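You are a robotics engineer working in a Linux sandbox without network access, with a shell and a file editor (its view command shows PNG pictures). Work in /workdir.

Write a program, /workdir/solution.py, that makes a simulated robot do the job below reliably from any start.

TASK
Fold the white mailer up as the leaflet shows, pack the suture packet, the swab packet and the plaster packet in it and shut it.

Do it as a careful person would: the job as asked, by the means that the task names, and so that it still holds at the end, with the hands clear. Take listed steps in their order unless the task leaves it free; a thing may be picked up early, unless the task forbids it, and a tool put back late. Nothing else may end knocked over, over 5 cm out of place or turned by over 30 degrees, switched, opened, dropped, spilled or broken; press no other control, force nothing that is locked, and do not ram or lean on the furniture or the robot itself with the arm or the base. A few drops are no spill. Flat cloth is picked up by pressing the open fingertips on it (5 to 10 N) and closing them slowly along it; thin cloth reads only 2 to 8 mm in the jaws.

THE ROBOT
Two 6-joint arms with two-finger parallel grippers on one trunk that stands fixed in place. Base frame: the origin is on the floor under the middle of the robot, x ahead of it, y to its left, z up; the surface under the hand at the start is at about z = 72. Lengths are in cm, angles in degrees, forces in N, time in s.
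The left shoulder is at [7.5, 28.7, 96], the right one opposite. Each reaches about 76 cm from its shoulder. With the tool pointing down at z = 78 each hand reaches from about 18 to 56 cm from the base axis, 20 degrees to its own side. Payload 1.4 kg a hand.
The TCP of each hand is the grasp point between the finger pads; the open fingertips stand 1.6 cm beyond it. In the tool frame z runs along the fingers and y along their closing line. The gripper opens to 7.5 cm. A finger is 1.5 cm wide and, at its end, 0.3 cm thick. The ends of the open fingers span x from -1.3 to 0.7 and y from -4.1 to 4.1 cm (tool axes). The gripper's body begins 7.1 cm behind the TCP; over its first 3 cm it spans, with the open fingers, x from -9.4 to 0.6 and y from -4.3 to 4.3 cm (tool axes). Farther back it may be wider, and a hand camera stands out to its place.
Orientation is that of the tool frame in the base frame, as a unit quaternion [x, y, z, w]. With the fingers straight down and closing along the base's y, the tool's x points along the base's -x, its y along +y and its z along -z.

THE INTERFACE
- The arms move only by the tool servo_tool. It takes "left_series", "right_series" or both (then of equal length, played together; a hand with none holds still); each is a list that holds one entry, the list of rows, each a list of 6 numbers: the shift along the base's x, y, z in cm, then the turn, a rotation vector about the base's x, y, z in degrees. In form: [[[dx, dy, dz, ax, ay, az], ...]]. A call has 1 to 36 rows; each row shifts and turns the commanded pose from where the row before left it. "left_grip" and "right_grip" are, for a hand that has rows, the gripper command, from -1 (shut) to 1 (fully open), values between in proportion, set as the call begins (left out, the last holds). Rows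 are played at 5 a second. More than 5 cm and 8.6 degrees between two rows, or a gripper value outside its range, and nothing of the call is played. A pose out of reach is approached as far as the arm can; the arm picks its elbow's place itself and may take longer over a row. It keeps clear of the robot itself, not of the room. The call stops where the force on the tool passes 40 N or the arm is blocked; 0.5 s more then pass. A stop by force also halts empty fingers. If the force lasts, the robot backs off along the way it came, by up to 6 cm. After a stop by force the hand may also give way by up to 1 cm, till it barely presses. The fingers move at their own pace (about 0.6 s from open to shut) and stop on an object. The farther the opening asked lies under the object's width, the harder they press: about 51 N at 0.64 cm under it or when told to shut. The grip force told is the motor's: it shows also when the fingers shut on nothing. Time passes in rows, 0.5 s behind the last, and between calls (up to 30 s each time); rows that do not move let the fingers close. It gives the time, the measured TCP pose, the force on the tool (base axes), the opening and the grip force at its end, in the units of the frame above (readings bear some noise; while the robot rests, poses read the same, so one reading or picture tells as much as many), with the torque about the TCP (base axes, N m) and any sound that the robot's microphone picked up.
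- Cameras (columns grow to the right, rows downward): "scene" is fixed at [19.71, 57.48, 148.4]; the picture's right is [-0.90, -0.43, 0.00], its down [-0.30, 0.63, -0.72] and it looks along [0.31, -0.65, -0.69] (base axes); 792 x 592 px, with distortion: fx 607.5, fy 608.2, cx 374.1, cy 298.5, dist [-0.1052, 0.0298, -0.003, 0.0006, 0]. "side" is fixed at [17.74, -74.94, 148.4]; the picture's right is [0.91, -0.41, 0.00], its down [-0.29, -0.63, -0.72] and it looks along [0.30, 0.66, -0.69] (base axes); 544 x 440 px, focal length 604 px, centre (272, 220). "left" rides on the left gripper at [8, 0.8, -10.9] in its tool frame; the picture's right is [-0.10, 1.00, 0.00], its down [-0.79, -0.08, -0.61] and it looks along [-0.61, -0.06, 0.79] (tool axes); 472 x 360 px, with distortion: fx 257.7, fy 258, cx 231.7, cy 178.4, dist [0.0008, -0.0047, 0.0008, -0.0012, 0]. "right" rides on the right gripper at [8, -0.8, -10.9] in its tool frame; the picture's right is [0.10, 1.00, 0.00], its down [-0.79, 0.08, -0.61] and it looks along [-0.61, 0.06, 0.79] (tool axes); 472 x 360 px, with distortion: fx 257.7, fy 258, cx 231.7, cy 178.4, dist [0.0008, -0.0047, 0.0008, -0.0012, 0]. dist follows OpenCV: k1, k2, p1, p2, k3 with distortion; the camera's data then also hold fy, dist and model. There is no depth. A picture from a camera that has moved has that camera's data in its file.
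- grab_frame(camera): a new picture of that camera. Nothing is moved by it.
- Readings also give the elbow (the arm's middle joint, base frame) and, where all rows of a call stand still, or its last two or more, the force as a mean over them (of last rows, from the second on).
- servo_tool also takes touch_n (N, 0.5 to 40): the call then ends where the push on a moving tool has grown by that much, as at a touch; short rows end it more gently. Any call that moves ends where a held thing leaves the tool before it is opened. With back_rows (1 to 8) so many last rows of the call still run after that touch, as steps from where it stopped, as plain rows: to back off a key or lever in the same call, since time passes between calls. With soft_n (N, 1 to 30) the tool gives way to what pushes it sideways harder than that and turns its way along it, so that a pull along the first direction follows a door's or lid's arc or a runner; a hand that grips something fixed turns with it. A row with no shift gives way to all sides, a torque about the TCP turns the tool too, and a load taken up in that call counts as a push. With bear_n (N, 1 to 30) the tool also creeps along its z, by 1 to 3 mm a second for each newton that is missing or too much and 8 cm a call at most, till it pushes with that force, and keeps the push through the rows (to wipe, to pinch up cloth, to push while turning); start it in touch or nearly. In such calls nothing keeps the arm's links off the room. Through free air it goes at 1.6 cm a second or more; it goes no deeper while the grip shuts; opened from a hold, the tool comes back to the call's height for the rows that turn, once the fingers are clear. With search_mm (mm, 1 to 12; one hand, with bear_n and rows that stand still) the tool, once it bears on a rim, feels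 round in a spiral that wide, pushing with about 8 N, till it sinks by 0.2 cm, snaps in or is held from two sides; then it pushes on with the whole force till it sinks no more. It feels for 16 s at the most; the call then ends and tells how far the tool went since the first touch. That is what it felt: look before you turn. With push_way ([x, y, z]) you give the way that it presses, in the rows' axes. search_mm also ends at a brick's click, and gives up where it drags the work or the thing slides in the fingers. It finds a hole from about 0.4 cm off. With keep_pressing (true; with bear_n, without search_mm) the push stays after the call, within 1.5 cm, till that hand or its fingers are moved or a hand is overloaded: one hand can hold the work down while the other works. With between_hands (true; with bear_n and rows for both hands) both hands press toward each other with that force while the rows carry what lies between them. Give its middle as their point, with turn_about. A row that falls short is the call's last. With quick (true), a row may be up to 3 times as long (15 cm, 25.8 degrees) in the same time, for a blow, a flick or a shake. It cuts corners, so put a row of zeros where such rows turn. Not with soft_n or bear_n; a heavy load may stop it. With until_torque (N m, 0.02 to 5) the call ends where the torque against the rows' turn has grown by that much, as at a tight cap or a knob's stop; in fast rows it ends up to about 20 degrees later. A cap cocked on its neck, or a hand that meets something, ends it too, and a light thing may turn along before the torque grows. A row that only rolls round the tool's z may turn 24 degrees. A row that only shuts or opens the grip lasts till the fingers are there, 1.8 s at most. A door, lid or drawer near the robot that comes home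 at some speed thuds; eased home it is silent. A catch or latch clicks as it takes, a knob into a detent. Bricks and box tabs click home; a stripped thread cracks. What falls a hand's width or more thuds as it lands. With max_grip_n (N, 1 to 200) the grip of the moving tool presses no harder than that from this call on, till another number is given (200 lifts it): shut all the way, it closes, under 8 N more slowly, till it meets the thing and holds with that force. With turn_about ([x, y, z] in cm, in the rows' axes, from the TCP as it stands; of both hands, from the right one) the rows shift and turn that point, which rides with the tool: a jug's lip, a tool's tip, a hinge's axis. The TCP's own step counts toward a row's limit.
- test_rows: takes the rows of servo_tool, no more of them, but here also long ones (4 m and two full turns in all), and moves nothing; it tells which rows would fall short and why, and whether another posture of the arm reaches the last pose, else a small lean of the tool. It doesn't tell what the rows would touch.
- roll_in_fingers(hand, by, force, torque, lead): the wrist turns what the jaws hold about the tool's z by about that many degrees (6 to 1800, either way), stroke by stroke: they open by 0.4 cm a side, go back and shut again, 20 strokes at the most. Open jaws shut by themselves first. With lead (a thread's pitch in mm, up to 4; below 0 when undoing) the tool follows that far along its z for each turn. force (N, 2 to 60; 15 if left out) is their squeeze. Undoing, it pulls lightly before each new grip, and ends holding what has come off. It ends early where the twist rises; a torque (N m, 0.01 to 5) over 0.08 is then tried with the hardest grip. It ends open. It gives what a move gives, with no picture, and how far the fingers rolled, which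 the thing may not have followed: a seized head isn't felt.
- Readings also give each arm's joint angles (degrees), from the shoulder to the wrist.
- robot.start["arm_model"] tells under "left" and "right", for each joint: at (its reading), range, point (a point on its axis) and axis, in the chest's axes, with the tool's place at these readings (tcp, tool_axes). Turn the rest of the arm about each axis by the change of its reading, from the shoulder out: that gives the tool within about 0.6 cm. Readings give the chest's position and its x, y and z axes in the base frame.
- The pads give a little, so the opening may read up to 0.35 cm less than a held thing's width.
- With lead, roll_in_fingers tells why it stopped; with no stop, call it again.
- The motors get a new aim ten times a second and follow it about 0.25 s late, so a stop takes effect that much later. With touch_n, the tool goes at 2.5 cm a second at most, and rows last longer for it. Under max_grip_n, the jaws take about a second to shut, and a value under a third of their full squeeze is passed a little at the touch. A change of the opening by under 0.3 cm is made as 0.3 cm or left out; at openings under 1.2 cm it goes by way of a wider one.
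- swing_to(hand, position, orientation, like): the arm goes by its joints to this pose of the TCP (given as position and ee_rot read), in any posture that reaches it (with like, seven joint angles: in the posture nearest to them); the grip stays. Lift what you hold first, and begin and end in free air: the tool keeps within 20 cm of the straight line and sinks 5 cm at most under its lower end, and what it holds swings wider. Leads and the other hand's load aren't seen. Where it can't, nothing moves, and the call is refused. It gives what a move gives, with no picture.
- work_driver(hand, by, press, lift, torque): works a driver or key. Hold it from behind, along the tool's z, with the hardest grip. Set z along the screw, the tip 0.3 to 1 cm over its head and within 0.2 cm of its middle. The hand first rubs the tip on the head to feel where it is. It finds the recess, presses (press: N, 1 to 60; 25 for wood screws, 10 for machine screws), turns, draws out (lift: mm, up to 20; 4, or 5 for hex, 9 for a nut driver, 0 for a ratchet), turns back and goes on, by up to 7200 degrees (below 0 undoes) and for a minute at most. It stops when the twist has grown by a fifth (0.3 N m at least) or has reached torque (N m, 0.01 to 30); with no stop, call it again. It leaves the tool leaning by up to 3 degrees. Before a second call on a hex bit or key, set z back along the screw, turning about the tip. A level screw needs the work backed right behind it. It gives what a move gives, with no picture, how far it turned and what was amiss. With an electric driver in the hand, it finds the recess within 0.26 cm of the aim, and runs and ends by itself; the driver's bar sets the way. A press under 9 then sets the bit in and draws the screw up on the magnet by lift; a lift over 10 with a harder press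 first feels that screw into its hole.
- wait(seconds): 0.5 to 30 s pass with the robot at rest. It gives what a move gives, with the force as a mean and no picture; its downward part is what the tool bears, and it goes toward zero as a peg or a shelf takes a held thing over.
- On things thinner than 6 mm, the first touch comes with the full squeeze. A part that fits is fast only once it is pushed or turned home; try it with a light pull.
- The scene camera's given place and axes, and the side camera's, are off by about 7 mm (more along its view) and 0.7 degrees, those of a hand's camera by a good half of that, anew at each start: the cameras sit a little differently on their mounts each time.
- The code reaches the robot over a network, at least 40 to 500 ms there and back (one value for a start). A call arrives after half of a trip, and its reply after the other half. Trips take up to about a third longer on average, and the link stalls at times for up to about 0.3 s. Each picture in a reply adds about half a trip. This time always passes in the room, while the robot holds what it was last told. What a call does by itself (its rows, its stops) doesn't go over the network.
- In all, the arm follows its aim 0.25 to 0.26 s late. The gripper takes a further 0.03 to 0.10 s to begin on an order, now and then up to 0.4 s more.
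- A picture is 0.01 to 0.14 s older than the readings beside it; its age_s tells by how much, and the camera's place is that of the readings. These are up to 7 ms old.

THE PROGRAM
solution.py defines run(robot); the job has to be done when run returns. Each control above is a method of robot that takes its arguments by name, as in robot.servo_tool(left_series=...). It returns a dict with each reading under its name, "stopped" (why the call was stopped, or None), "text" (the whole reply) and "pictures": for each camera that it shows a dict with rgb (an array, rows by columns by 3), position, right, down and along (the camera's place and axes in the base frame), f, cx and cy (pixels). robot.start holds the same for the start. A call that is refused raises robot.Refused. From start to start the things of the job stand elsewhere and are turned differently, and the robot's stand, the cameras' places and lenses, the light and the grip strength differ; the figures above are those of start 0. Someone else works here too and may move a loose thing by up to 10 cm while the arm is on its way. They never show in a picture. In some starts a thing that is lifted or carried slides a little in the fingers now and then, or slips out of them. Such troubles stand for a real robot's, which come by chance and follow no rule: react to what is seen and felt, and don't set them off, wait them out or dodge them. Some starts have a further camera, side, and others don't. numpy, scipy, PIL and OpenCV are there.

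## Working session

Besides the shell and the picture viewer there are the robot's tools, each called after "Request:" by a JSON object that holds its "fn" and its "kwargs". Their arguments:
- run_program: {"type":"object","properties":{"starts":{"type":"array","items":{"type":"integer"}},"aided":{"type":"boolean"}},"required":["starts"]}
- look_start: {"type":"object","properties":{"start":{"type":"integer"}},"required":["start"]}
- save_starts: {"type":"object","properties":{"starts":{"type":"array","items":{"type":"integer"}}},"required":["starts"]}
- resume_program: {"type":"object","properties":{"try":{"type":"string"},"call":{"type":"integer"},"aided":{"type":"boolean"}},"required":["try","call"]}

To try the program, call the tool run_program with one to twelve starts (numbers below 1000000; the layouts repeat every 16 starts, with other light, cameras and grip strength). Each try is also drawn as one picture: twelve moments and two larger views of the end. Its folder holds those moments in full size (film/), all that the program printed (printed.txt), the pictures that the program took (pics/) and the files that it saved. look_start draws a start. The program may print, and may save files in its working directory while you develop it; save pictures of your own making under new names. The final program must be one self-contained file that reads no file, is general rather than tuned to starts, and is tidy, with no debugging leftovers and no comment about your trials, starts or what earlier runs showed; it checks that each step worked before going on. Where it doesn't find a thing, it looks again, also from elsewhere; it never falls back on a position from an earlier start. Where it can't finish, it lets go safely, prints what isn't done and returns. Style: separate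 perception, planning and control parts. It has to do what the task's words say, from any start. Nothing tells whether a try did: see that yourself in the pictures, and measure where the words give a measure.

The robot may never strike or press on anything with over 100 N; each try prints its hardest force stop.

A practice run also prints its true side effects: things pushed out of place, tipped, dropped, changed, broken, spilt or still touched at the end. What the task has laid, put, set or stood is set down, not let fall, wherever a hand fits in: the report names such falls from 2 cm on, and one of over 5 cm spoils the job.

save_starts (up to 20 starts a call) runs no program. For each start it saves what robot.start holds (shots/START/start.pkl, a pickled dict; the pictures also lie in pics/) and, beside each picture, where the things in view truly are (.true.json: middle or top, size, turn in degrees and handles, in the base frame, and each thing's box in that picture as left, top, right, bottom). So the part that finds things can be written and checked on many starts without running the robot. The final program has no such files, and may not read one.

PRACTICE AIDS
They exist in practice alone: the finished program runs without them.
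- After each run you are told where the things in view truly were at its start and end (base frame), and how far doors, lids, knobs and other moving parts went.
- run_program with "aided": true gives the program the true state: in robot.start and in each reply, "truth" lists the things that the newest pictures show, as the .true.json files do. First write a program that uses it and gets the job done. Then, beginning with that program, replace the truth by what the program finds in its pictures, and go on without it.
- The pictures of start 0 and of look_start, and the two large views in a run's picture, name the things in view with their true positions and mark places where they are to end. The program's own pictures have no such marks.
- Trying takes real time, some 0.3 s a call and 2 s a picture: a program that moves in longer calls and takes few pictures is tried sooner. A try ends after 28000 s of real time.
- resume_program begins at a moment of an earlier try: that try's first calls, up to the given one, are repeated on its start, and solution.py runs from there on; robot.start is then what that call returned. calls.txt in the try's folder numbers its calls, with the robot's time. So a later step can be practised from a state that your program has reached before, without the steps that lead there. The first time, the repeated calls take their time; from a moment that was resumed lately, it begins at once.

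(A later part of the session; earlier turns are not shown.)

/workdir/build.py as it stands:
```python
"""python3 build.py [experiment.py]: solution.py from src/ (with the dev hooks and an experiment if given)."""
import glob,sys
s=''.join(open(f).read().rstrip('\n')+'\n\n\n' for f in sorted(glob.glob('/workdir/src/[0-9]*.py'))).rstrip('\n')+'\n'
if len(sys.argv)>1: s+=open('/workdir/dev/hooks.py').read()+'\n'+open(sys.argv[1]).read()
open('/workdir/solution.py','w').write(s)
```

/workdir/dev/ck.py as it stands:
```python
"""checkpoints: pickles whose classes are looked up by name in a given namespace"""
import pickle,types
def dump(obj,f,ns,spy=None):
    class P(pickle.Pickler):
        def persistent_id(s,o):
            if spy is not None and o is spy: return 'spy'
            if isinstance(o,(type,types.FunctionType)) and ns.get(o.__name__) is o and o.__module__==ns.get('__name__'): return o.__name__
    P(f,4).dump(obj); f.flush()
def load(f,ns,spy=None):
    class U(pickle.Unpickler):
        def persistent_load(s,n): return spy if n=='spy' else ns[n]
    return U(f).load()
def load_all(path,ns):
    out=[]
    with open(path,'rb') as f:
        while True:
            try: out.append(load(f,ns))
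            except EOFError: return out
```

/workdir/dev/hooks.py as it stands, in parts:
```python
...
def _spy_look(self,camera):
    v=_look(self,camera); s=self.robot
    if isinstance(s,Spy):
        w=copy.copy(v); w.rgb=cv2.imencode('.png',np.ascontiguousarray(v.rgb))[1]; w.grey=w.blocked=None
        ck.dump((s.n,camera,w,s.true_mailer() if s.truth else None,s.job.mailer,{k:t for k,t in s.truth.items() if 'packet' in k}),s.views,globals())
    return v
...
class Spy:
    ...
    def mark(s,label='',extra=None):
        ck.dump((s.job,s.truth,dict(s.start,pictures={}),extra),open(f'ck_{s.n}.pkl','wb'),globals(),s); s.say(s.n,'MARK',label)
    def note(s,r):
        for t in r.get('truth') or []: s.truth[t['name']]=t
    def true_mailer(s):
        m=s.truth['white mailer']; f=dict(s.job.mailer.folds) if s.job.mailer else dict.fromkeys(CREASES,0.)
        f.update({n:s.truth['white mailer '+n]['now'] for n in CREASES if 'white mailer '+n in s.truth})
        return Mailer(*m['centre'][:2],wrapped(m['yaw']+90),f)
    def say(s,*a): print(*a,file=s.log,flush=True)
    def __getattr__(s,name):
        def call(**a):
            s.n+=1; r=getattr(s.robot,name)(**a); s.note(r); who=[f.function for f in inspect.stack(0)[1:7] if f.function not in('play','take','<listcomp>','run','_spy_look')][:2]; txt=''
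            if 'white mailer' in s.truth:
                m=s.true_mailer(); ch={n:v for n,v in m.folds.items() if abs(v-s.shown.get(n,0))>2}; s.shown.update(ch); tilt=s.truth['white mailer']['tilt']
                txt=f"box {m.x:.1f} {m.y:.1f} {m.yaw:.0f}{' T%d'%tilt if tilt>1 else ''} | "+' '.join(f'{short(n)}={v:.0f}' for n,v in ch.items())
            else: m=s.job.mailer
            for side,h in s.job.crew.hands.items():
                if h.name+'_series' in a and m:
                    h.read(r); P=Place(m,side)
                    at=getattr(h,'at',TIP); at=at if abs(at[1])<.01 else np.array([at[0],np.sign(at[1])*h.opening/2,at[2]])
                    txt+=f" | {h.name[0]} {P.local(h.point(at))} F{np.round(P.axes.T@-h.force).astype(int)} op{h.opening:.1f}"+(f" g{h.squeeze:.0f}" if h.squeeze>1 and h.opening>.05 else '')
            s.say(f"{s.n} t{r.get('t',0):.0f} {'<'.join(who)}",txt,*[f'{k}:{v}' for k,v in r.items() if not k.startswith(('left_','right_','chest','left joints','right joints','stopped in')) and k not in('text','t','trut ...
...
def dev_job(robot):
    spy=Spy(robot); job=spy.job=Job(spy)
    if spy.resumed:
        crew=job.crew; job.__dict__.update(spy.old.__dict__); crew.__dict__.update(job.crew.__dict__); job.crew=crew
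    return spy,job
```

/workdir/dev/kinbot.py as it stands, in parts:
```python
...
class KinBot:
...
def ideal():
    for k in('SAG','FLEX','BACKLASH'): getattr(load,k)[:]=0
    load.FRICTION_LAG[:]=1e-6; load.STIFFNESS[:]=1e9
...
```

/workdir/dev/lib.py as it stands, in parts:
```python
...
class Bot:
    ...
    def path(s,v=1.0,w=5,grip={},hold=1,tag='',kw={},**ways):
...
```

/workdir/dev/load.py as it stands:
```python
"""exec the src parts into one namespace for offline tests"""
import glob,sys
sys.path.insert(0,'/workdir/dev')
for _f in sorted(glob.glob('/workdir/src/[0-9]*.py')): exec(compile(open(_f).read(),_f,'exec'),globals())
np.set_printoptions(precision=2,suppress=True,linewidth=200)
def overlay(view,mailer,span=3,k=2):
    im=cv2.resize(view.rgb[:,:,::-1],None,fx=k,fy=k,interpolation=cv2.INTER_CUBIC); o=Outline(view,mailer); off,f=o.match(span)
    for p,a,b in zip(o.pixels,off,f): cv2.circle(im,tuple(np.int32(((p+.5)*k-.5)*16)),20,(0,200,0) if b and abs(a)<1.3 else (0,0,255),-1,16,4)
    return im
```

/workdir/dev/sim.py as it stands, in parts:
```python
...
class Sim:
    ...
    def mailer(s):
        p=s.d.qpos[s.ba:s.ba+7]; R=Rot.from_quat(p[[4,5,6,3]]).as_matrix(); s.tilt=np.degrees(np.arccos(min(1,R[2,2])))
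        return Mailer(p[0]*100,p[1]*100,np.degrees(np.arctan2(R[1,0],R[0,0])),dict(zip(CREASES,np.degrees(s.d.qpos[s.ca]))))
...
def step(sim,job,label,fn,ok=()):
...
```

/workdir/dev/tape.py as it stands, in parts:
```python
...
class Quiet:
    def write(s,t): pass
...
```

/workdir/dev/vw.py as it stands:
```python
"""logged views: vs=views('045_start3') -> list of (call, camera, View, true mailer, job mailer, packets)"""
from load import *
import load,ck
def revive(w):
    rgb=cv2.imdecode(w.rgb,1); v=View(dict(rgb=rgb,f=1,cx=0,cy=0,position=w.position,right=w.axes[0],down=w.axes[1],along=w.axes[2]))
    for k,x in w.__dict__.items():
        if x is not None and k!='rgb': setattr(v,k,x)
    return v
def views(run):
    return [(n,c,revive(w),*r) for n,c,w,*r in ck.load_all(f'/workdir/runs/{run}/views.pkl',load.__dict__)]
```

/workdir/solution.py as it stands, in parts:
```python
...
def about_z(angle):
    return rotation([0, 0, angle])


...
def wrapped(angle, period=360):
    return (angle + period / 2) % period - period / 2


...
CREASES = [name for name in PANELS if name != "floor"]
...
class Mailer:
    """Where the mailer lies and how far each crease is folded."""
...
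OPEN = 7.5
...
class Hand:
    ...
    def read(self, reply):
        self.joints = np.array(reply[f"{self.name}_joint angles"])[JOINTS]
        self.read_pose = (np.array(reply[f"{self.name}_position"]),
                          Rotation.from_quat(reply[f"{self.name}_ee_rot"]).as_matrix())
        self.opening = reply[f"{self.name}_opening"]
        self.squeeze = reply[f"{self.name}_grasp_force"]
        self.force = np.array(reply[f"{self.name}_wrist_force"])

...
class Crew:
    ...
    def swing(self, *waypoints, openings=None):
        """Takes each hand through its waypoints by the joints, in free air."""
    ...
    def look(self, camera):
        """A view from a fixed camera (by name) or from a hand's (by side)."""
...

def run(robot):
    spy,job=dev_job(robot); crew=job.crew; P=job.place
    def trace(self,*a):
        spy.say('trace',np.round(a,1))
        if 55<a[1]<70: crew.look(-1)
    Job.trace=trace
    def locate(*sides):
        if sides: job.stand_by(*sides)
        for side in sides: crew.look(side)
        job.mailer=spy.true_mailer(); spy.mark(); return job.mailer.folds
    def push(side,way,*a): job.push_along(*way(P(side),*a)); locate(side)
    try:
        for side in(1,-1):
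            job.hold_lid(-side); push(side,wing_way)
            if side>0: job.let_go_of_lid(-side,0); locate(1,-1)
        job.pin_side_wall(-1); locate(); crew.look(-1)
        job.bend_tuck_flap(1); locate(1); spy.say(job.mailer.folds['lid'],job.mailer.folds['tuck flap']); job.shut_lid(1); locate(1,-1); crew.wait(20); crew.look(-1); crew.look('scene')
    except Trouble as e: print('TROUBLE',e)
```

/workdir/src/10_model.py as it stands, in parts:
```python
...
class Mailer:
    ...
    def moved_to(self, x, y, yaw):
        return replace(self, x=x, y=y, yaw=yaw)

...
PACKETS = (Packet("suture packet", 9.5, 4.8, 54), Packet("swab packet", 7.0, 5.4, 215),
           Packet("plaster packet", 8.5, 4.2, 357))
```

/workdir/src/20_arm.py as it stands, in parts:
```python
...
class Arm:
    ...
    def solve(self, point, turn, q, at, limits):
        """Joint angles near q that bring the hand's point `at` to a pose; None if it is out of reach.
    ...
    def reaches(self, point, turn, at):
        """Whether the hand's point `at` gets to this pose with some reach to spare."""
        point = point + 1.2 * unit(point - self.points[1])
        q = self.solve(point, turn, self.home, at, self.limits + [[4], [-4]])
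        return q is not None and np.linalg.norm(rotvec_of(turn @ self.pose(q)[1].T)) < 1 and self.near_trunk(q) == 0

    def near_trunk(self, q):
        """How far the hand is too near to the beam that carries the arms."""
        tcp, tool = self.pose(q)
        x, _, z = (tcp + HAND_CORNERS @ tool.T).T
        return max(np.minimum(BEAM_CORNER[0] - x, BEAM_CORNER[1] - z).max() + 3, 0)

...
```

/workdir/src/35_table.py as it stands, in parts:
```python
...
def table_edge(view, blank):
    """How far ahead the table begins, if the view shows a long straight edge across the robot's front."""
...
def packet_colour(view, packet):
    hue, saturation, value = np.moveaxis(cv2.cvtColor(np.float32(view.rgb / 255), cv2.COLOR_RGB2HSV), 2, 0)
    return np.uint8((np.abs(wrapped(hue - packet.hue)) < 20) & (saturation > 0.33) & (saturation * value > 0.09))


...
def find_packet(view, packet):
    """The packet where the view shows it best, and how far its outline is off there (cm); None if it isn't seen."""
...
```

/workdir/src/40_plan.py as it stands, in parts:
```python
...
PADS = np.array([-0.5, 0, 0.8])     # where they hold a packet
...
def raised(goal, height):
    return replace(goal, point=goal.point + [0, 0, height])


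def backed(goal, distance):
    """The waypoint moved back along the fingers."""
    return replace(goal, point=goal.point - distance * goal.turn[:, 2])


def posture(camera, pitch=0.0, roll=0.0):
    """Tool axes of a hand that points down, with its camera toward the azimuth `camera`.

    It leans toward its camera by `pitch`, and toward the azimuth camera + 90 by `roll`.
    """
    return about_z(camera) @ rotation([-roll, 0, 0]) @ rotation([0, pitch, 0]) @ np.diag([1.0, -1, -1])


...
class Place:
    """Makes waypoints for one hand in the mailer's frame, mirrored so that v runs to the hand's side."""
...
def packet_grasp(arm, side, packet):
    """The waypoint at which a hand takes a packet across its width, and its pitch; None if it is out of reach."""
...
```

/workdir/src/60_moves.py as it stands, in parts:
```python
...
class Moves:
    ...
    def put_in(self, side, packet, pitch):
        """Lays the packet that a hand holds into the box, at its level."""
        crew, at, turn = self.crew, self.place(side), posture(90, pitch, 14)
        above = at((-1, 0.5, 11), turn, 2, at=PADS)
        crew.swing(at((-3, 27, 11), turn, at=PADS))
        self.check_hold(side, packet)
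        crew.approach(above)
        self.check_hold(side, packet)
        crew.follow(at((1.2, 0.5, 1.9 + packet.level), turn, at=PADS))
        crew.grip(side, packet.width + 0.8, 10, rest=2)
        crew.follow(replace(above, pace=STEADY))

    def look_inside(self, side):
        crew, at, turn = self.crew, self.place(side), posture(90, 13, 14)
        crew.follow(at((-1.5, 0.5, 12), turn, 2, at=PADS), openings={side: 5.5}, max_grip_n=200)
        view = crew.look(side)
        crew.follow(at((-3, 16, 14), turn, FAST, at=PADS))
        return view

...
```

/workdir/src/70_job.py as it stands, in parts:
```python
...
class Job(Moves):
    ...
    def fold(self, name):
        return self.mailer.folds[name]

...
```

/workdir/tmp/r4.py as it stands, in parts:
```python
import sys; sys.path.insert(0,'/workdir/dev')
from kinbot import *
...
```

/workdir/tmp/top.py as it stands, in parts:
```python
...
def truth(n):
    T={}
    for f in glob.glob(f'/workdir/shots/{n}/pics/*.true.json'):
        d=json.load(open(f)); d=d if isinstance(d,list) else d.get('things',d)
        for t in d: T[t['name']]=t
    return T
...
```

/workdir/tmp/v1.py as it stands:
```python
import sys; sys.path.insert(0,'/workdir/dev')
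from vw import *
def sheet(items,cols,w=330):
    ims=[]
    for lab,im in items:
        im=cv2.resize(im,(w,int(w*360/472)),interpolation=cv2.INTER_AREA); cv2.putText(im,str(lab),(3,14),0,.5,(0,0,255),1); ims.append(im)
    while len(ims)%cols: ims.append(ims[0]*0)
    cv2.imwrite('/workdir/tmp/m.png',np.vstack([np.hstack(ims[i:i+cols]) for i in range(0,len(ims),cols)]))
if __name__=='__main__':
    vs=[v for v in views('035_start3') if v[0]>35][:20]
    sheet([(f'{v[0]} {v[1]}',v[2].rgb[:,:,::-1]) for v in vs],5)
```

View /workdir/tmp/m0.png

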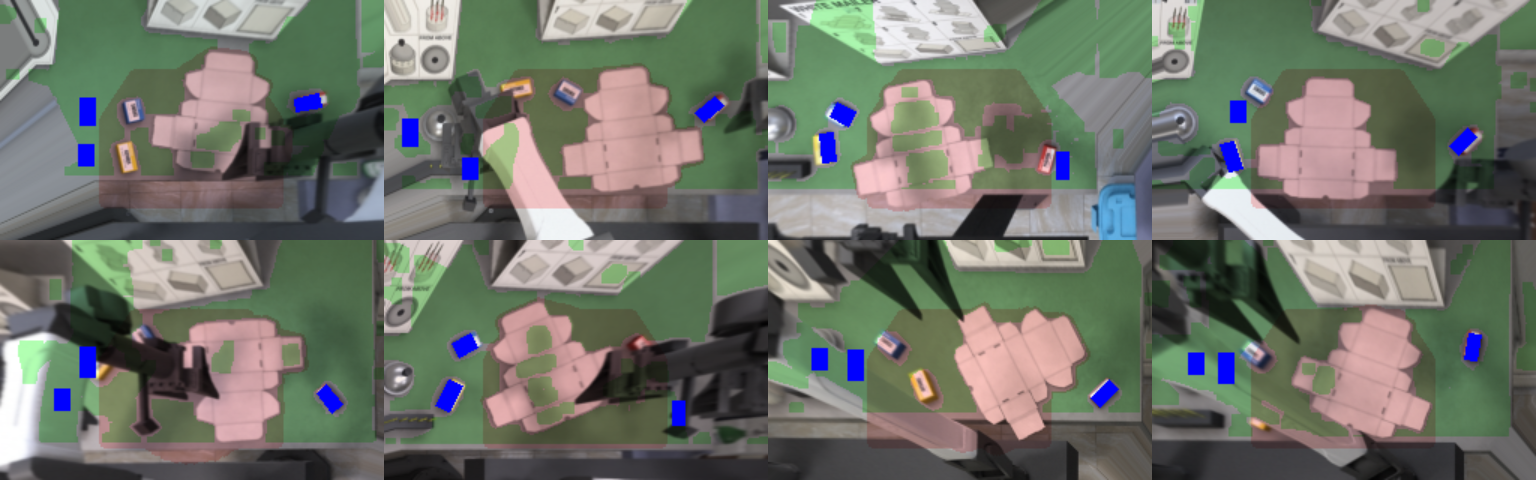

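```bash
cd /workdir; sed -i 's/posture(90, pitch, 14)/posture(90, pitch, 17)/; s/posture(90, 13, 14)/posture(90, 13, 15)/' src/60_moves.py
python3 - <<'E'
s=open('dev/hooks.py').read()
s=s.replace("w.grey=w.blocked=None","w.grey=w.blocked=None; w.hidden=np.packbits(v.hidden>0)")
s=s.replace("s.job.mailer,{k:t for k,t in s.truth.items() if 'packet' in k})","s.job.mailer,{k:t for k,t in s.truth.items() if 'packet' in k},dict(s.job.stirred),inspect.stack(0)[2 if '<' in inspect.stack(0)[1].function else 1].function,s.ages())")
s=s.replace("""        for t in r.get('truth') or []: s.truth[t['name']]=t
""","""        for t in r.get('truth') or []: s.truth[t['name']]=dict(t,n=s.n)
    def ages(s): return {n:s.n-s.truth.get('white mailer '+n,{'n':-999})['n'] for n in CREASES}
""")
s=s.replace("return Mailer(*m['centre'][:2],wrapped(m['yaw']+90),f)","""M=Mailer(*m['centre'][:2],wrapped(m['yaw']+90),f)
        if getattr(s.job,'frame',None) is not None: a,b=s.job.frame; M=M.moved_to(*(b.origin+about_z(b.yaw-a.yaw)@(M.origin-a.origin))[:2],wrapped(M.yaw+b.yaw-a.yaw))
        return M""")
s=s.replace("if h.name+'_series' in a and m:","if h.name+'_series' in a and m is not None:")
s+='''
_achieve=Job.achieve
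def _spy_achieve(self,what,done,step,*a,tries=4):
    spy=self.crew.robot
    def logged(*a):
        if 'straight' not in what or True: spy.mark(what)
        try: step(*a)
        except Trouble as e: spy.say(spy.n,'TROUBLE',e); raise
    _achieve(self,what,done,logged,*a,tries=tries)
Job.achieve=_spy_achieve
_bear=Job.get_bearings
def _spy_bear(self):
    _bear(self); spy=self.crew.robot
    if spy.truth:
        t=spy.true_mailer(); self.frame=t,self.mailer
        spy.say(spy.n,'BEARINGS off',self.mailer.pose-t.pose,'station',self.station,list(self.crew.fixed_poses),*[f"{k[:3]} {np.hypot(p.x-spy.truth[k]['centre'][0],p.y-spy.truth[k]['centre'][1]):.1f}" for k,p in self.packets.items() if k in spy.truth])
    for h in self.crew.hands.values(): spy.say('cal',h.arm.errors)
Job.get_bearings=_spy_bear
_run=run
def run(robot):
    global Job
    spy,job=dev_job(robot); cls=Job
    try:
        Job=lambda _:job
        ck.NS_OVERRIDE={'Job':cls}
        _run(spy)
    finally: Job=cls
'''
s=s[:s.index("_run=run")]+'''def run(robot):
    spy,job=dev_job(robot)
    try: job.do(); print('DONE')
    except GiveUp as e: print('GAVE UP',e)
    spy.mark('end')
    with suppress(Trouble): job.crew.swing(*map(parked,SIDES),openings=dict.fromkeys(SIDES,OPEN))
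    job.crew.look('scene')
'''
open('dev/hooks.py','w').write(s)
s=open('dev/vw.py').read()
s=s.replace("        if x is not None and k!='rgb': setattr(v,k,x)\n","        if x is not None and k not in('rgb','hidden'): setattr(v,k,x)\n    if getattr(w,'hidden',None) is not None and w.hidden.ndim==1: v.hidden=np.unpackbits(w.hidden)[:v.grey.size].reshape(v.grey.shape); v.blocked|=v.hidden\n")
open('dev/vw.py','w').write(s)
E
cat > dev/e7.py <<'E'
def _true_survey(self,*sides):
    for side in sides: self.crew.look(side)
    if self.fold(BACK)>40 or BACK in self.stirred: self.crew.look('scene')
    self.mailer=self.crew.robot.true_mailer(); self.stirred={}
Job.survey=_true_survey
E
python3 build.py dev/e7.py; python3 -c "
import ast;ast.parse(open('solution.py').read())"; python3 -m pyflakes solution.py 2>&1 | head; cd tmp; python3 r3.py 15 w 2>&1 | tail -5 | cut -c1-600
```

```text
python3.13: No module named pyflakes
packing the suture packet: the left hand can't reach [26. 37. 73.]
15 t965 x41 p13 pla->56,-34 p13 p13 {('lock_side_wall', 'fb2', 'fa2'): 1.4, ('lock_side_wall', 'fb3', 'fa2'): 1.3, ('rake', 'lcam', 'beam'): 0.0, ('rake', 'lbar', 'beam'): 0.0} box 9 ()
```

```bash
cd /workdir; cat > tmp/r5.py <<'E'
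import sys; sys.path.insert(0,'/workdir/dev')
from kinbot import *
ideal(); bot=KinBot(check=False); a=bot.arm['left']; print(a.limits,a.home)
p=replace(PACKETS[0],x=26,y=37,yaw=87)
for yaw in(-3,177):
  for pitch in(13,0):
    g=Place(Mailer(p.x,p.y,yaw),1)((0,.5,1.2),posture(90,pitch),at=PADS)
    for w in(g,raised(g,5),backed(g,9)):
        q=a.solve(w.point,w.turn,a.home,PADS,a.limits); print(yaw,pitch,q if q is None else (q.round(),a.near_trunk(q).round(1) if a.near_trunk(q) else 0))
import time; t=time.time()
for y in range(48,-4,-4):
    print('%3d'%y,''.join('%2d'%sum(packet_grasp(a,1,replace(p,x=x,y=y,yaw=w)) is not None for w in range(0,180,30)) for x in range(22,72,3)))
print(time.time()-t)
E
python3 tmp/r5.py
```

```text
[[-148.  -88.    2.  -88.    2. -118.]
 [ 173.  118.  175.   88.  178.  118.]] [40.87 10.08 88.44 81.06 89.33 40.4 ]
-3 13 (array([ -21.,   19.,  148.,   18.,   78., -114.]), 0)
-3 13 (array([ -21.,    7.,  145.,   34.,   78., -114.]), 0)
-3 13 (array([ -24.,    2.,  139.,   45.,   80., -116.]), 0)
-3 0 (array([ -10.,   18.,  152.,   10.,   90., -103.]), 0)
-3 0 (array([ -10.,    4.,  150.,   26.,   90., -103.]), 0)
-3 0 (array([ -10.,   -4.,  145.,   39.,   90., -103.]), 0)
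177 13 (array([-18.,  17., 152.,   7., 102.,  69.]), 0)
177 13 (array([-18.,   4., 149.,  23., 102.,  69.]), 0)
177 13 (array([-12.,  -5., 146.,  36., 103.,  74.]), 0)
177 0 (array([-27.,  21., 146.,  13.,  90.,  60.]), 0)
177 0 (array([-27.,   9., 144.,  27.,  90.,  60.]), 0)
177 0 (array([-27.,   1., 140.,  39.,  90.,  60.]), 0)
 48  0 3 4 6 6 6 6 6 6 6 6 6 6 5 0 0 0
 44  0 3 3 6 6 6 6 6 6 6 6 6 6 6 4 0 0
 40  0 3 3 6 6 6 6 6 6 6 6 6 6 6 4 0 0
 36  0 3 3 6 6 6 6 6 6 6 6 6 6 6 5 0 0
 32  0 3 3 6 6 6 6 6 6 6 6 6 6 6 5 0 0
 28  0 3 3 6 6 6 6 6 6 6 6 6 6 6 5 0 0
 24  0 3 3 6 6 6 6 6 6 6 6 6 6 6 5 0 0
 20  0 3 3 6 6 6 6 6 6 6 6 6 6 6 4 0 0
 16  0 3 3 6 6 6 6 6 6 6 6 6 6 6 4 0 0
 12  0 3 4 6 6 6 6 6 6 6 6 6 6 5 0 0 0
  8  0 3 4 6 6 6 6 6 6 6 6 6 6 4 0 0 0
  4  0 4 4 6 6 6 6 6 6 6 6 6 5 0 0 0 0
  0  0 3 4 6 6 6 6 6 6 6 6 5 2 0 0 0 0
134.8743884563446
```

```bash
cd /workdir; cat > tmp/r5.py <<'E'
import sys; sys.path.insert(0,'/workdir/dev')
from kinbot import *
from top import *
ideal(); bot=KinBot(15,check=False); a=bot.arm['left']; t=truth(15)['suture packet']; print(t['centre'],t['yaw'],a.home)
p=replace(PACKETS[0],x=t['centre'][0],y=t['centre'][1],yaw=wrapped(t['yaw'],180))
print(wrapped(p.yaw-60,180)+60+np.array([0,180]))
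for yaw in wrapped(p.yaw-60,180)+60+np.array([0,180]):
  for pitch in(13,0):
    g=Place(Mailer(p.x,p.y,yaw),1)((0,.5,1.2),posture(90,pitch),at=PADS)
    print(yaw,pitch,[a.reaches(w.point,w.turn,PADS) for w in(g,raised(g,5),backed(g,9))])
E
python3 tmp/r5.py; grep -n "def packet_grasp" -A 12 src/40_plan.py
```

```text
[25.6, 37.1, 72.8] -93.0 [ 4.18 -1.66 96.43 84.81 90.06  3.89]
[ 87. 267.]
87.0 13 [np.False_, np.False_, np.False_]
87.0 0 [np.False_, np.False_, True]
267.0 13 [False, False, False]
267.0 0 [False, False, False]
131:def packet_grasp(arm, side, packet):
132-    """The waypoint at which a hand takes a packet across its width, and its pitch; None if it is out of reach."""
133-    yaws = wrapped(packet.yaw - 60 * side, 180) + 60 * side + np.array([0, 180 * side])
134-    for pitch, roll in ((13, 0), (25, 0), (0, 0), (13, 8), (13, -8), (25, 8), (25, -8)):
135-        for yaw in yaws:
136-            goal = Place(Mailer(packet.x, packet.y, yaw), side)((0, 0.5, packet.level + 1.2), posture(90, pitch, roll), at=PADS)
137-            if all(arm.reaches(pose.point, pose.turn, PADS) for pose in (goal, raised(goal, 5), backed(goal, 9))):
138-                return goal, pitch
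139-    return None
140-
141-
142-def moved_along(goal, packet, moved):
143-    """The waypoint that lies to the moved packet as the given one does to the packet."""
```

```bash
cd /workdir; python3 - <<'E'
def sub(path,old,new,count=1):
    s=open(path).read(); assert old in s,(path,old); open(path,'w').write(s.replace(old,new,count))
sub('src/40_plan.py','wrapped(packet.yaw - 60 * side, 180) + 60 * side','wrapped(packet.yaw - 90 - 60 * side, 180) + 60 * side')
sub('src/40_plan.py','(25, 8), (25, -8)):','(25, 8), (25, -8), (-15, 0)):')
sub('src/60_moves.py','posture(90, pitch, 17)','posture(90, max(pitch, -5), 17)')
E
cd tmp; (python3 r3.py 0 1 2 3 4 5 6 7 > a0.txt 2>&1 &) ; python3 r3.py 8 9 10 11 12 13 14 15 > a1.txt 2>&1; sleep 20; cat a0.txt a1.txt | cut -c1-300
```

```text
0 t272 x41 p13 sut->52,34 p13 swa->38,35 p13 p13 p13 {} box 0.8 ('fa3', 'lid')
1 t280 x41 p25 sut->56,34 rake swa p13 swa->34,35 p13 p13 p13 {} box 0.8 ('fa3', 'lid')
2 t241 x41 p13 pla->36,-34 p13 p13 p13 {} box 0.7 ('fa3', 'lid')
3 t245 x41 p13 swa->56,34 p13 p13 p13 {} box 0.8 ('fa3', 'lid')
4 t274 x41 p13 sut->49,34 p13 swa->36,35 p13 p13 p13 {} box 0.8 ('fa3', 'lid')
5 t235 x41 p13 pla->32,-34 p13 p13 p0 {('reach_for', 'rcam', 'beam'): 1.6} box 0.8 ('fa3', 'lid')
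6 t268 x41 p13 sut->48,34 p13 swa->50,44 p13 p13 p13 {} box 0.8 ('fa3', 'lid')
7 t260 x41 p0 sut->40,35 p13 swa->54,35 p13 p13 p13 {} box 0.8 ('fa3', 'lid')
8 t257 x41 p13 sut->40,34 p13 swa->56,34 p13 p13 p13 {} box 0.8 ('fa3', 'lid')
9 t255 x41 p25 swa->56,34 p13 pla->39,-34 p13 p13 p13 {} box 0.8 ('fa3', 'lid')
10 t283 x41 p13 sut->45,34 p13 swa->32,36 p25 pla->56,-34 p13 p0 p13 {('reach_for', 'lcam', 'beam'): 1.2} box 0.9 ('fa3', 'lid')
11 t262 x42 p13 sut->56,34 p13 swa->44,35 p13 p13 p13 {} box 0.8 ('fa3', 'lid')
12 t262 x41 p13 sut->40,34 p13 swa->56,34 p13 p13 p13 {} box 0.8 ('fa3', 'lid')
13 t259 x41 p13 sut->47,34 p0 swa->34,35 p13 p13 p13 {} box 0.8 ('fa3', 'lid')
14 t278 x41 p13 sut->56,34 p13 swa->44,35 p13 p13 p13 {} box 0.8 ('fa3', 'lid')
15 t242 x41 p13 pla->56,-34 p13 p13 p13 {} box 0.8 ('fa3', 'lid')
```

```bash
cd /workdir; python3 build.py dev/e7.py; python3 -c "
import runpy; runpy.run_path('solution.py')"
```

```text
(no output)
```

Request:
{"fn": "run_program", "kwargs": {"starts": [1,4,11,14], "aided": true}}

```text
start 1: the program ran to its end; ended at 1115 s after 504 calls; force stops 0; side effects: none; picture: runs/049_start1/film.png
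truly, at the start (base frame, cm): white mailer middle [38.6, -18.8, 72.1], turned -83.0 degrees; suture packet middle [59.6, 19.8, 72.8], turned -78.0 degrees; white mailer inside top [39.0, -18.8, 72.3], turned -83.0 degrees; swab packet middle [58.6, 2.9, 72.8], turned 59.0 degrees; plaster packet middle [53.3, -44.8, 72.8], turned -49.0 degrees; suture hank middle [33.8, 39.1, 75.7], turned -90.0 degrees; suture hank middle [33.8, 42.1, 75.7], turned -90.0 degrees; suture hank middle [33.8, 36.1, 75.7], turned -90.0 degrees; suture hank middle [33.8, 45.1, 75.7], turned -90.0 degrees; white mailer right outer wall middle [40.1, -31.2, 72.1], turned to -0.0 degrees (shut 90.0, open 0.0); white mailer right wall top middle [40.5, -34.7, 72.1], turned to 0.0 degrees (shut 90.0, open 0.0); suture hank middle [33.8, 48.1, 75.7], turned -90.0 degrees; white mailer right inner wall middle [40.9, -38.1, 72.1], turned to 0.0 degrees (shut 90.0, open 0.0); white mailer right back ear middle [48.3, -29.1, 72.1], turned to 0.0 degrees (shut 90.0, open 0.0); white mailer right front ear middle [31.6, -31.1, 72.1], turned to -0.0 degrees (shut 90.0, open 0.0); suture hank middle [33.8, 51.1, 75.7], turned -90.0 degrees
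truly, at the end (base frame, cm): white mailer middle [43.4, -1.3, 72.1], turned -90.0 degrees; suture packet middle [56.7, 33.9, 72.8], turned 0.0 degrees; white mailer inside top [43.8, -1.3, 72.3], turned -90.0 degrees; swab packet middle [43.9, 34.8, 72.8], turned 0.0 degrees; plaster packet middle [53.3, -44.8, 72.8], turned -49.0 degrees; hank block middle [33.8, 43.5, 73.4], turned -90.0 degrees; suture hank middle [33.8, 51.1, 75.7], turned -90.0 degrees; white mailer right inner wall middle [43.4, -16.9, 76.9], turned to 63.5 degrees (shut 90.0, open 0.0); white mailer right wall top middle [43.4, -17.1, 73.7], turned to 24.1 degrees (shut 90.0, open 0.0); white mailer left inner wall middle [43.4, 18.0, 72.9], turned to 13.9 degrees (shut 90.0, open 0.0); domed lid middle [48.3, 45.0, 75.5], turned -90.0 degrees; white mailer right front ear middle [39.6, -11.4, 75.5], turned to 64.2 degrees (shut 90.0, open 0.0); white mailer right lid wing middle [51.4, -11.8, 83.4], turned to 0.0 degrees (shut 90.0, open 0.0); white mailer left front ear middle [39.2, 9.2, 75.4], turned to 50.1 degrees (shut 90.0, open 0.0); white mailer left wall top middle [43.4, 14.7, 72.2], turned to -1.1 degrees (shut 90.0, open 0.0); white mailer right outer wall middle [43.4, -13.8, 72.8], turned to 12.0 degrees (shut 90.0, open 0.0)
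truly, parts that move: white mailer right outer wall turns from 90 (shut) to 0 (open) degrees: -0 at the start, -2.7 to 90.4 on the way, 12 at the end; white mailer right wall top turns from 90 (shut) to 0 (open) degrees: 0 at the start, -5.2 to 73.6 on the way, 24.1 at the end; white mailer right inner wall turns from 90 (shut) to 0 (open) degrees: 0 at the start, 0 to 120.8 on the way, 63.5 at the end; white mailer right back ear turns from 90 (shut) to 0 (open) degrees: 0 at the start, -11.4 to 144 on the way, 76.8 at the end; white mailer right front ear turns from 90 (shut) to 0 (open) degrees: -0 at the start, -4.6 to 145.7 on the way, 64.2 at the end; white mailer left inner wall turns from 90 (shut) to 0 (open) degrees: 0 at the start, 0 to 17.9 on the way, 13.9 at the end; white mailer left wall top turns from 90 (shut) to 0 (open) degrees: 0 at the start, -5.1 to 0.3 on the way, -1.1 at the end; white mailer left outer wall turns from 90 (shut) to 0 (open) degrees: -0 at the start, -1.2 to 4.3 on the way, 0.7 at the end
locking a side wall: the walls don't come square
locking a side wall: a hand fell short of its pose
GAVE UP locking a side wall

start 4: the program ran to its end; ended at 347 s after 151 calls; force stops 1, the hardest at 40 N; side effects: none; picture: runs/049_start4/film.png
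truly, at the start (base frame, cm): white mailer middle [50.7, -14.5, 72.1], turned 94.0 degrees; suture packet middle [48.2, 27.9, 72.8], turned 141.0 degrees; white mailer inside top [50.3, -14.5, 72.3], turned 94.0 degrees; swab packet middle [56.6, 14.3, 72.8], turned -147.0 degrees; plaster packet middle [36.8, -46.1, 72.8], turned -140.0 degrees; white mailer left lid wing middle [34.4, -26.0, 72.1], turned to 0.0 degrees (shut 90.0, open 0.0); white mailer lid middle [33.7, -15.5, 72.1], turned to -0.0 degrees (shut 90.0, open 0.0); white mailer tuck flap middle [25.7, -16.0, 72.1], turned to -0.0 degrees (shut 90.0, open 0.0); white mailer left back ear middle [43.0, -26.3, 72.1], turned to 0.0 degrees (shut 90.0, open 0.0); white mailer back wall middle [42.1, -15.0, 72.1], turned to -0.0 degrees (shut 90.0, open 0.0); white mailer right lid wing middle [33.1, -5.0, 72.1], turned to 0.0 degrees (shut 90.0, open 0.0); white mailer right back ear middle [41.5, -3.6, 72.1], turned to 0.0 degrees (shut 90.0, open 0.0); white mailer left outer wall middle [51.5, -26.9, 72.1], turned to -0.0 degrees (shut 90.0, open 0.0); white mailer left wall top middle [51.7, -30.4, 72.1], turned to 0.0 degrees (shut 90.0, open 0.0); white mailer left inner wall middle [51.9, -33.8, 72.1], turned to 0.0 degrees (shut 90.0, open 0.0); white mailer right inner wall middle [49.4, 4.9, 72.1], turned to 0.0 degrees (shut 90.0, open 0.0)
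truly, at the end (base frame, cm): white mailer middle [47.1, 2.9, 72.2], turned 126.0 degrees; suture packet middle [57.2, 34.7, 72.8], turned -179.0 degrees; white mailer inside top [46.8, 2.7, 72.3], turned 126.0 degrees; swab packet middle [38.8, 35.6, 72.8], turned -180.0 degrees; plaster packet middle [36.8, -46.1, 72.8], turned -140.0 degrees; hank block middle [28.8, 43.5, 73.4], turned -90.0 degrees; domed lid middle [43.3, 45.0, 75.5], turned -90.0 degrees; white mailer right inner wall middle [35.7, 18.6, 72.2], turned to 0.0 degrees (shut 90.0, open 0.0); white mailer left lid wing middle [39.6, -15.6, 72.2], turned to 0.0 degrees (shut 90.0, open 0.0); white mailer right wall top middle [37.7, 15.8, 72.2], turned to 0.0 degrees (shut 90.0, open 0.0); white mailer tuck flap middle [26.9, -11.8, 72.2], turned to 0.0 degrees (shut 90.0, open 0.0); white mailer right outer wall middle [39.7, 13.0, 72.2], turned to 0.0 degrees (shut 90.0, open 0.0); white mailer right front ear middle [47.2, 17.1, 72.2], turned to 0.0 degrees (shut 90.0, open 0.0); white mailer lid middle [33.4, -7.1, 72.1], turned to 0.0 degrees (shut 90.0, open 0.0); white mailer left back ear middle [47.0, -11.2, 72.2], turned to 0.0 degrees (shut 90.0, open 0.0); white mailer right back ear middle [33.6, 7.2, 72.2], turned to 0.0 degrees (shut 90.0, open 0.0)
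truly, parts that move: white mailer left lid wing turns from 90 (shut) to 0 (open) degrees: 0 at the start, 0 to 0 on the way, 0 at the end; white mailer lid turns from 90 (shut) to 0 (open) degrees: -0 at the start, -0 to -0 on the way, 0 at the end; white mailer tuck flap turns from 90 (shut) to 0 (open) degrees: -0 at the start, -0 to -0 on the way, 0 at the end; white mailer left back ear turns from 90 (shut) to 0 (open) degrees: 0 at the start, 0 to 0 on the way, 0 at the end; white mailer back wall turns from 90 (shut) to 0 (open) degrees: -0 at the start, -0 to -0 on the way, -0 at the end; white mailer right lid wing turns from 90 (shut) to 0 (open) degrees: 0 at the start, 0 to 0 on the way, 0 at the end; white mailer right back ear turns from 90 (shut) to 0 (open) degrees: 0 at the start, 0 to 0 on the way, 0 at the end; white mailer left outer wall turns from 90 (shut) to 0 (open) degrees: -0 at the start, -0 to -0 on the way, 0 at the end
laying the mailer straight: stopped in row 7 (left hand): the force on the tool passed its limit at 40 N (the readings are from after the stop); the commanded pose is now the measured one
GAVE UP laying the mailer straight

start 11: the program ran to its end; ended at 272 s after 169 calls; force stops 0; side effects: none; picture: runs/049_start11/film.png
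truly, at the start (base frame, cm): white mailer middle [44.1, -11.8, 72.1], turned -88.0 degrees; suture packet middle [49.0, 23.5, 72.8], turned 33.0 degrees; white mailer inside top [44.5, -11.8, 72.3], turned -88.0 degrees; swab packet middle [56.5, 11.1, 72.8], turned 153.0 degrees; plaster packet middle [56.6, -41.6, 72.8], turned 8.0 degrees; white mailer right front ear middle [36.0, -23.4, 72.1], turned to -0.0 degrees (shut 90.0, open 0.0); white mailer left front ear middle [35.4, -0.7, 72.1], turned to -0.0 degrees (shut 90.0, open 0.0); white mailer right outer wall middle [44.5, -24.3, 72.1], turned to -0.0 degrees (shut 90.0, open 0.0); white mailer right wall top middle [44.6, -27.8, 72.1], turned to 0.0 degrees (shut 90.0, open 0.0); white mailer left inner wall middle [43.5, 7.6, 72.1], turned to 0.0 degrees (shut 90.0, open 0.0); white mailer right inner wall middle [44.7, -31.2, 72.1], turned to 0.0 degrees (shut 90.0, open 0.0); white mailer left wall top middle [43.6, 4.2, 72.1], turned to 0.0 degrees (shut 90.0, open 0.0); white mailer front wall middle [35.6, -12.0, 72.1], turned to -0.0 degrees (shut 90.0, open 0.0); white mailer left outer wall middle [43.7, 0.7, 72.1], turned to -0.0 degrees (shut 90.0, open 0.0); white mailer right back ear middle [52.8, -22.9, 72.1], turned to 0.0 degrees (shut 90.0, open 0.0); white mailer left back ear middle [52.2, -0.2, 72.1], turned to 0.0 degrees (shut 90.0, open 0.0)
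truly, at the end (base frame, cm): white mailer middle [44.1, -11.8, 72.1], turned -88.0 degrees; suture packet middle [49.0, 23.5, 72.8], turned 33.0 degrees; white mailer inside top [44.5, -11.8, 72.3], turned -88.0 degrees; swab packet middle [56.5, 11.1, 72.8], turned 153.0 degrees; plaster packet middle [56.6, -41.6, 72.8], turned 8.0 degrees; suture hank middle [43.8, 36.1, 75.7], turned -90.0 degrees; suture hank middle [43.8, 39.1, 75.7], turned -90.0 degrees; suture hank middle [43.8, 42.1, 75.7], turned -90.0 degrees; white mailer right front ear middle [36.0, -23.4, 72.1], turned to -0.0 degrees (shut 90.0, open 0.0); white mailer right inner wall middle [44.7, -31.2, 72.1], turned to 0.0 degrees (shut 90.0, open 0.0); white mailer right wall top middle [44.6, -27.8, 72.1], turned to 0.0 degrees (shut 90.0, open 0.0); hank block middle [43.8, 43.5, 73.4], turned -90.0 degrees; white mailer right outer wall middle [44.5, -24.3, 72.1], turned to -0.0 degrees (shut 90.0, open 0.0); white mailer front wall middle [35.6, -12.0, 72.1], turned to -0.0 degrees (shut 90.0, open 0.0); white mailer right back ear middle [52.8, -22.9, 72.1], turned to 0.0 degrees (shut 90.0, open 0.0); domed lid middle [58.3, 45.0, 75.5], turned -90.0 degrees
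truly, parts that move: white mailer right front ear turns from 90 (shut) to 0 (open) degrees: -0 at the start, -0 to -0 on the way, -0 at the end; white mailer left front ear turns from 90 (shut) to 0 (open) degrees: -0 at the start, -0 to -0 on the way, -0 at the end; white mailer right outer wall turns from 90 (shut) to 0 (open) degrees: -0 at the start, -0 to -0 on the way, -0 at the end; white mailer right wall top turns from 90 (shut) to 0 (open) degrees: 0 at the start, 0 to 0 on the way, 0 at the end; white mailer left inner wall turns from 90 (shut) to 0 (open) degrees: 0 at the start, 0 to 0 on the way, 0 at the end; white mailer right inner wall turns from 90 (shut) to 0 (open) degrees: 0 at the start, 0 to 0 on the way, 0 at the end; white mailer left wall top turns from 90 (shut) to 0 (open) degrees: 0 at the start, 0 to 0 on the way, 0 at the end; white mailer front wall turns from 90 (shut) to 0 (open) degrees: -0 at the start, -0 to -0 on the way, -0 at the end
moving the suture packet aside: the suture packet can't be reached
moving the suture packet aside: the suture packet can't be reached
moving the suture packet aside: the suture packet can't be reached
moving the suture packet aside: the suture packet can't be reached
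GAVE UP moving the suture packet aside

start 14: the program ran to its end; ended at 337 s after 141 calls; force stops 0; side effects: none; picture: runs/049_start14/film.png
truly, at the start (base frame, cm): white mailer middle [35.9, 0.8, 72.1], turned 35.0 degrees; suture packet middle [53.6, 23.8, 72.8], turned 65.0 degrees; white mailer inside top [35.6, 1.1, 72.3], turned 35.0 degrees; swab packet middle [40.7, 32.4, 72.8], turned -175.0 degrees; plaster packet middle [33.4, -43.9, 72.8], turned -75.0 degrees; white mailer left front ear middle [31.3, -12.6, 72.1], turned to -0.0 degrees (shut 90.0, open 0.0); white mailer right lid wing middle [34.9, 20.7, 72.1], turned to 0.0 degrees (shut 90.0, open 0.0); white mailer left outer wall middle [25.6, -6.3, 72.1], turned to -0.0 degrees (shut 90.0, open 0.0); white mailer left wall top middle [22.7, -8.3, 72.1], turned to -0.0 degrees (shut 90.0, open 0.0); white mailer right back ear middle [40.4, 14.2, 72.1], turned to 0.0 degrees (shut 90.0, open 0.0); white mailer left inner wall middle [19.9, -10.2, 72.1], turned to -0.0 degrees (shut 90.0, open 0.0); white mailer front wall middle [40.7, -6.2, 72.1], turned to 0.0 degrees (shut 90.0, open 0.0); white mailer lid middle [26.2, 14.7, 72.1], turned to -0.0 degrees (shut 90.0, open 0.0); white mailer back wall middle [31.0, 7.8, 72.1], turned to -0.0 degrees (shut 90.0, open 0.0); white mailer tuck flap middle [21.7, 21.3, 72.1], turned to -0.0 degrees (shut 90.0, open 0.0); white mailer left back ear middle [21.7, 1.3, 72.1], turned to 0.0 degrees (shut 90.0, open 0.0)
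truly, at the end (base frame, cm): white mailer middle [52.2, -1.7, 72.2], turned 32.0 degrees; suture packet middle [56.2, 34.8, 72.8], turned -179.0 degrees; white mailer inside top [52.0, -1.4, 72.3], turned 32.0 degrees; swab packet middle [42.4, 35.6, 72.8], turned -180.0 degrees; plaster packet middle [33.4, -43.9, 72.8], turned -75.0 degrees; suture hank middle [28.8, 41.1, 75.7], turned -90.0 degrees; hank block middle [28.8, 48.5, 73.4], turned -90.0 degrees; white mailer tuck flap middle [39.0, 19.4, 72.2], turned to 0.0 degrees (shut 90.0, open 0.0); domed lid middle [43.3, 50.0, 75.5], turned -90.0 degrees; white mailer left inner wall middle [35.7, -12.0, 72.2], turned to -0.0 degrees (shut 90.0, open 0.0); white mailer left wall top middle [38.6, -10.2, 72.2], turned to 0.0 degrees (shut 90.0, open 0.0); white mailer left front ear middle [47.0, -14.9, 72.2], turned to 0.0 degrees (shut 90.0, open 0.0); white mailer left outer wall middle [41.6, -8.4, 72.2], turned to 0.0 degrees (shut 90.0, open 0.0); white mailer lid middle [43.2, 12.6, 72.2], turned to 0.0 degrees (shut 90.0, open 0.0); white mailer left lid wing middle [34.3, 7.1, 72.2], turned to 0.0 degrees (shut 90.0, open 0.0); white mailer right lid wing middle [52.1, 18.2, 72.2], turned to 0.0 degrees (shut 90.0, open 0.0)
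truly, parts that move: white mailer left front ear turns from 90 (shut) to 0 (open) degrees: -0 at the start, -0 to -0 on the way, 0 at the end; white mailer right lid wing turns from 90 (shut) to 0 (open) degrees: 0 at the start, 0 to 0 on the way, 0 at the end; white mailer left outer wall turns from 90 (shut) to 0 (open) degrees: -0 at the start, -0 to -0 on the way, 0 at the end; white mailer left wall top turns from 90 (shut) to 0 (open) degrees: -0 at the start, -0 to -0 on the way, 0 at the end; white mailer right back ear turns from 90 (shut) to 0 (open) degrees: 0 at the start, 0 to 0 on the way, 0 at the end; white mailer left inner wall turns from 90 (shut) to 0 (open) degrees: -0 at the start, -0 to -0 on the way, -0 at the end; white mailer front wall turns from 90 (shut) to 0 (open) degrees: 0 at the start, 0 to 0 on the way, 0 at the end; white mailer lid turns from 90 (shut) to 0 (open) degrees: -0 at the start, -0 to -0 on the way, 0 at the end
laying the mailer straight: a hand fell short of its pose
laying the mailer straight: the right hand can't reach [45. -1. 74.]
GAVE UP laying the mailer straight
```

```bash
cd /workdir; for n in 1 4 11 14; do grep "BEARINGS\|^cal" runs/049_start$n/log.txt | cut -c1-200; done; for n in 4 14; do echo == $n; grep "drag\|pin<\|TROUBLE" runs/049_start$n/log.txt | sed 's/ \+/ /g' | cut -c1-170 | head -24; done
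```

```text
51 BEARINGS off [-0.3 -0.1 -0.1] station [36.  0.  0.] ['scene', 'side'] sut 0.2 swa 0.6 pla 0.3
cal [-0.2  1.1 -0.3  0.7 -0.6 -2.5 -0.3  0.1  0.2 -0.3  0.1  0.  -0.4  0.  -0.5 -0.1 -1.3  0.2]
cal [ 0.1  0.5 -0.1  2.1  0.2  0.1 -0.3 -0.   0.1 -0.3  0.1  0.   0.4 -0.  -0.4  0.3 -1.1  0.1]
51 BEARINGS off [-1.4 -0.6 -0.8] station [36.  0.  0.] ['scene', 'side'] sut nan swa 1.1 pla 1.7
cal [-0.2  0.3  0.2  2.6 -2.8  3.   0.   0.3 -0.2  0.1 -0.1 -0.2  0.2  0.2 -0.5 -0.1 -0.8  0.2]
cal [-0.1  0.6  0.2  2.5  0.9 -1.  -0.2 -0.1  0.4  0.   0.3  0.  -0.1 -0.2 -0.1  0.4 -0.9 -0.1]
51 BEARINGS off [-0.6  0.1 -0.2] station [41.9  0.   0. ] ['scene', 'side'] sut 0.8 swa 0.8 pla 0.6
cal [ 0.   0.4  1.5  0.4 -0.5  1.3 -0.2 -0.9  0.2 -0.1  0.2  0.2  0.3  0.3 -0.4 -0.  -1.7 -0. ]
cal [ 0.1  0.6 -0.7  1.6 -0.1  1.9  0.2  0.  -0.5 -0.2  0.2  0.  -0.3 -0.3 -0.5  0.2 -0.9  0.1]
51 BEARINGS off [-0.5 -0.6 -1.1] station [43.  0.  0.] ['scene', 'side'] sut 0.7 swa 0.7 pla 1.2
cal [ 0.8  0.1 -0.1  1.4  2.2  2.9  0.1 -0.3  0.2 -0.6 -0.1 -0.   0.5  0.1 -0.3 -0.  -0.6 -0.8]
cal [-0.5  1.  -0.7  1.6  0.1 -4.2 -0.4 -0.5 -0.2 -0.4 -0.4  0.1 -0.5 -0.  -0.4 -0.2 -1.3 -0.5]
== 4
95 t204 follow<drag box 46.7 -2.2 -164 | | r [4.7 3.2 0.1] F[ -4 2 -10] op7.5
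96 t211 follow<drag box 46.7 -1.6 -159 | | r [4.8 3.2 0.3] F[ 4 -2 -9] op7.5
97 t215 follow<drag box 46.5 -0.7 -159 | | r [5.1 0.9 0.5] F[ 2 2 -2] op7.5
109 TROUBLE stopped in row 7 (left hand): the force on the tool passed its limit at 40 N (the readings are from after the stop); the commanded pose is now the measured on
127 t280 follow<drag box 46.1 0.7 -155 | | l [ 5.3 -2. -0.1] F[ 0 -1 -10] op7.5 stops so far:1, the hardest at 40 N
128 t287 follow<drag box 46.8 1.1 -154 | | l [ 8.5 -2.6 0.1] F[-2 -3 -6] op7.5 stops so far:1, the hardest at 40 N
129 t288 follow<drag box 47.9 1.4 -153 | | l [ 8.6 -2.5 0.2] F[ 0 -3 -3] op7.5 stops so far:1, the hardest at 40 N
142 t323 follow<drag box 46.1 2.2 -147 | | l [ 5.7 -1. -0.1] F[-1 0 -9] op7.5 stops so far:1, the hardest at 40 N
143 t329 follow<drag box 46.0 2.4 -145 | | l [ 4. -1.1 0.2] F[ 4 -5 -4] op7.5 stops so far:1, the hardest at 40 N
144 t330 follow<drag box 45.9 2.4 -145 | | l [ 4. -1.1 0.2] F[ 4 -4 -3] op7.5 stops so far:1, the hardest at 40 N
== 14
81 t182 follow<drag box 46.7 -3.7 121 | | l [ 3. -3.2 0.2] F[-1 -3 -6] op7.5
82 t188 follow<drag box 47.3 -3.4 119 | | l [ 1. -2. 0.1] F[ 2 0 -8] op7.5
83 t191 follow<drag box 46.9 -2.2 118 | | l [ 0.9 -1.7 0.2] F[1 0 0] op7.5
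96 t228 follow<drag box 48.0 -3.2 120 | | l [ 4.8 -0.6 -0. ] F[-3 -1 -5] op7.5
97 t232 follow<drag box 49.0 -4.5 123 | | l [ 6.3 -2. 0.3] F[ 0 1 -2] op7.5
110 t268 follow<drag box 49.2 -4.4 123 | | r [ 3.2 -1.6 0.2] F[ 2 2 -9] op7.5 right hand out of reach, approached as far as the arm can:row 29 (row 29: the arm can't take
110 TROUBLE a hand fell short of its pose
128 t310 follow<drag box 49.2 -4.2 122 | | r [ 3.1 -2. 0.1] F[ 3 6 -12] op7.5
129 t316 follow<drag box 51.0 -3.0 121 | | r [ 4.8 -4.2 0.5] F[-1 4 -8] op7.5
129 TROUBLE the right hand can't reach [45. -1. 74.]
```

```bash
cd /workdir; for n in 1 4 11 14; do ls -la --time-style=full-iso runs/049_start$n/ | awk '{print $7,$9}' | grep "log.txt\|film.png\|ck_0\|solution\|printed" | cut -c1-8,19- | tr '\n' ' '; ls --time-style=full-iso -la runs/049_start$n/pics | tail -1 | awk '{print $7,$9}'; done; cat > tmp/v5.py <<'E'
from v1 import *
vs=views('049_start11'); it=[]
for v in vs:
    if v[7]=='look_from' and v[0]>52 and len(it)<3:
        p=find_packet(v[2],PACKETS[0]); print(v[0],p); it.append((v[0],v[2].rgb[:,:,::-1])); it.append((v[0],cv2.cvtColor(packet_colour(v[2],PACKETS[0])*255+v[2].hidden*80,cv2.COLOR_GRAY2BGR)))
vs=views('049_start14'); M=vs[-1][4]
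M=[v for v in vs if v[0]==51][0][4]
for v in vs:
    if 39<v[0]<=51: e=table_edge(v[2],M); print(v[0],v[1],e); it.append((f'{v[0]} {e}',v[2].rgb[:,:,::-1]))
sheet(it,4,400)
E
cd tmp; python3 v5.py
```

```text
21:47:18 ck_0.pkl 00:00:00 film.png 22:33:52 log.txt 22:33:46 printed.txt 21:47:16 solution.py 00:00:00.000000000 545_scene.png
21:47:19 ck_0.pkl 00:00:00 film.png 22:01:21 log.txt 22:01:12 printed.txt 21:47:17 solution.py 00:00:00.000000000 181_scene.png
21:47:19 ck_0.pkl 00:00:00 film.png 21:56:54 log.txt 21:56:46 printed.txt 21:47:17 solution.py 00:00:00.000000000 194_scene.png
21:47:18 ck_0.pkl 00:00:00 film.png 22:01:33 log.txt 22:01:25 printed.txt 21:47:16 solution.py 00:00:00.000000000 171_scene.png
53 (Packet(name='suture packet', length=9.5, width=4.8, hue=54, x=np.float64(48.35839964919968), y=np.float64(23.669109809945756), yaw=np.float64(33.64290101502489), level=0.0), np.float64(0.6495434201936766))
55 (Packet(name='suture packet', length=9.5, width=4.8, hue=54, x=np.float64(48.34693457999271), y=np.float64(23.693145849619466), yaw=np.float64(33.88648554730581), level=0.0), np.float64(0.6633530105841936))
41 1 20.0
43 1 0.0
45 -1 0.0
47 -1 21.0
49 -1 0.0
50 scene 37.0
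51 side 21.5
```

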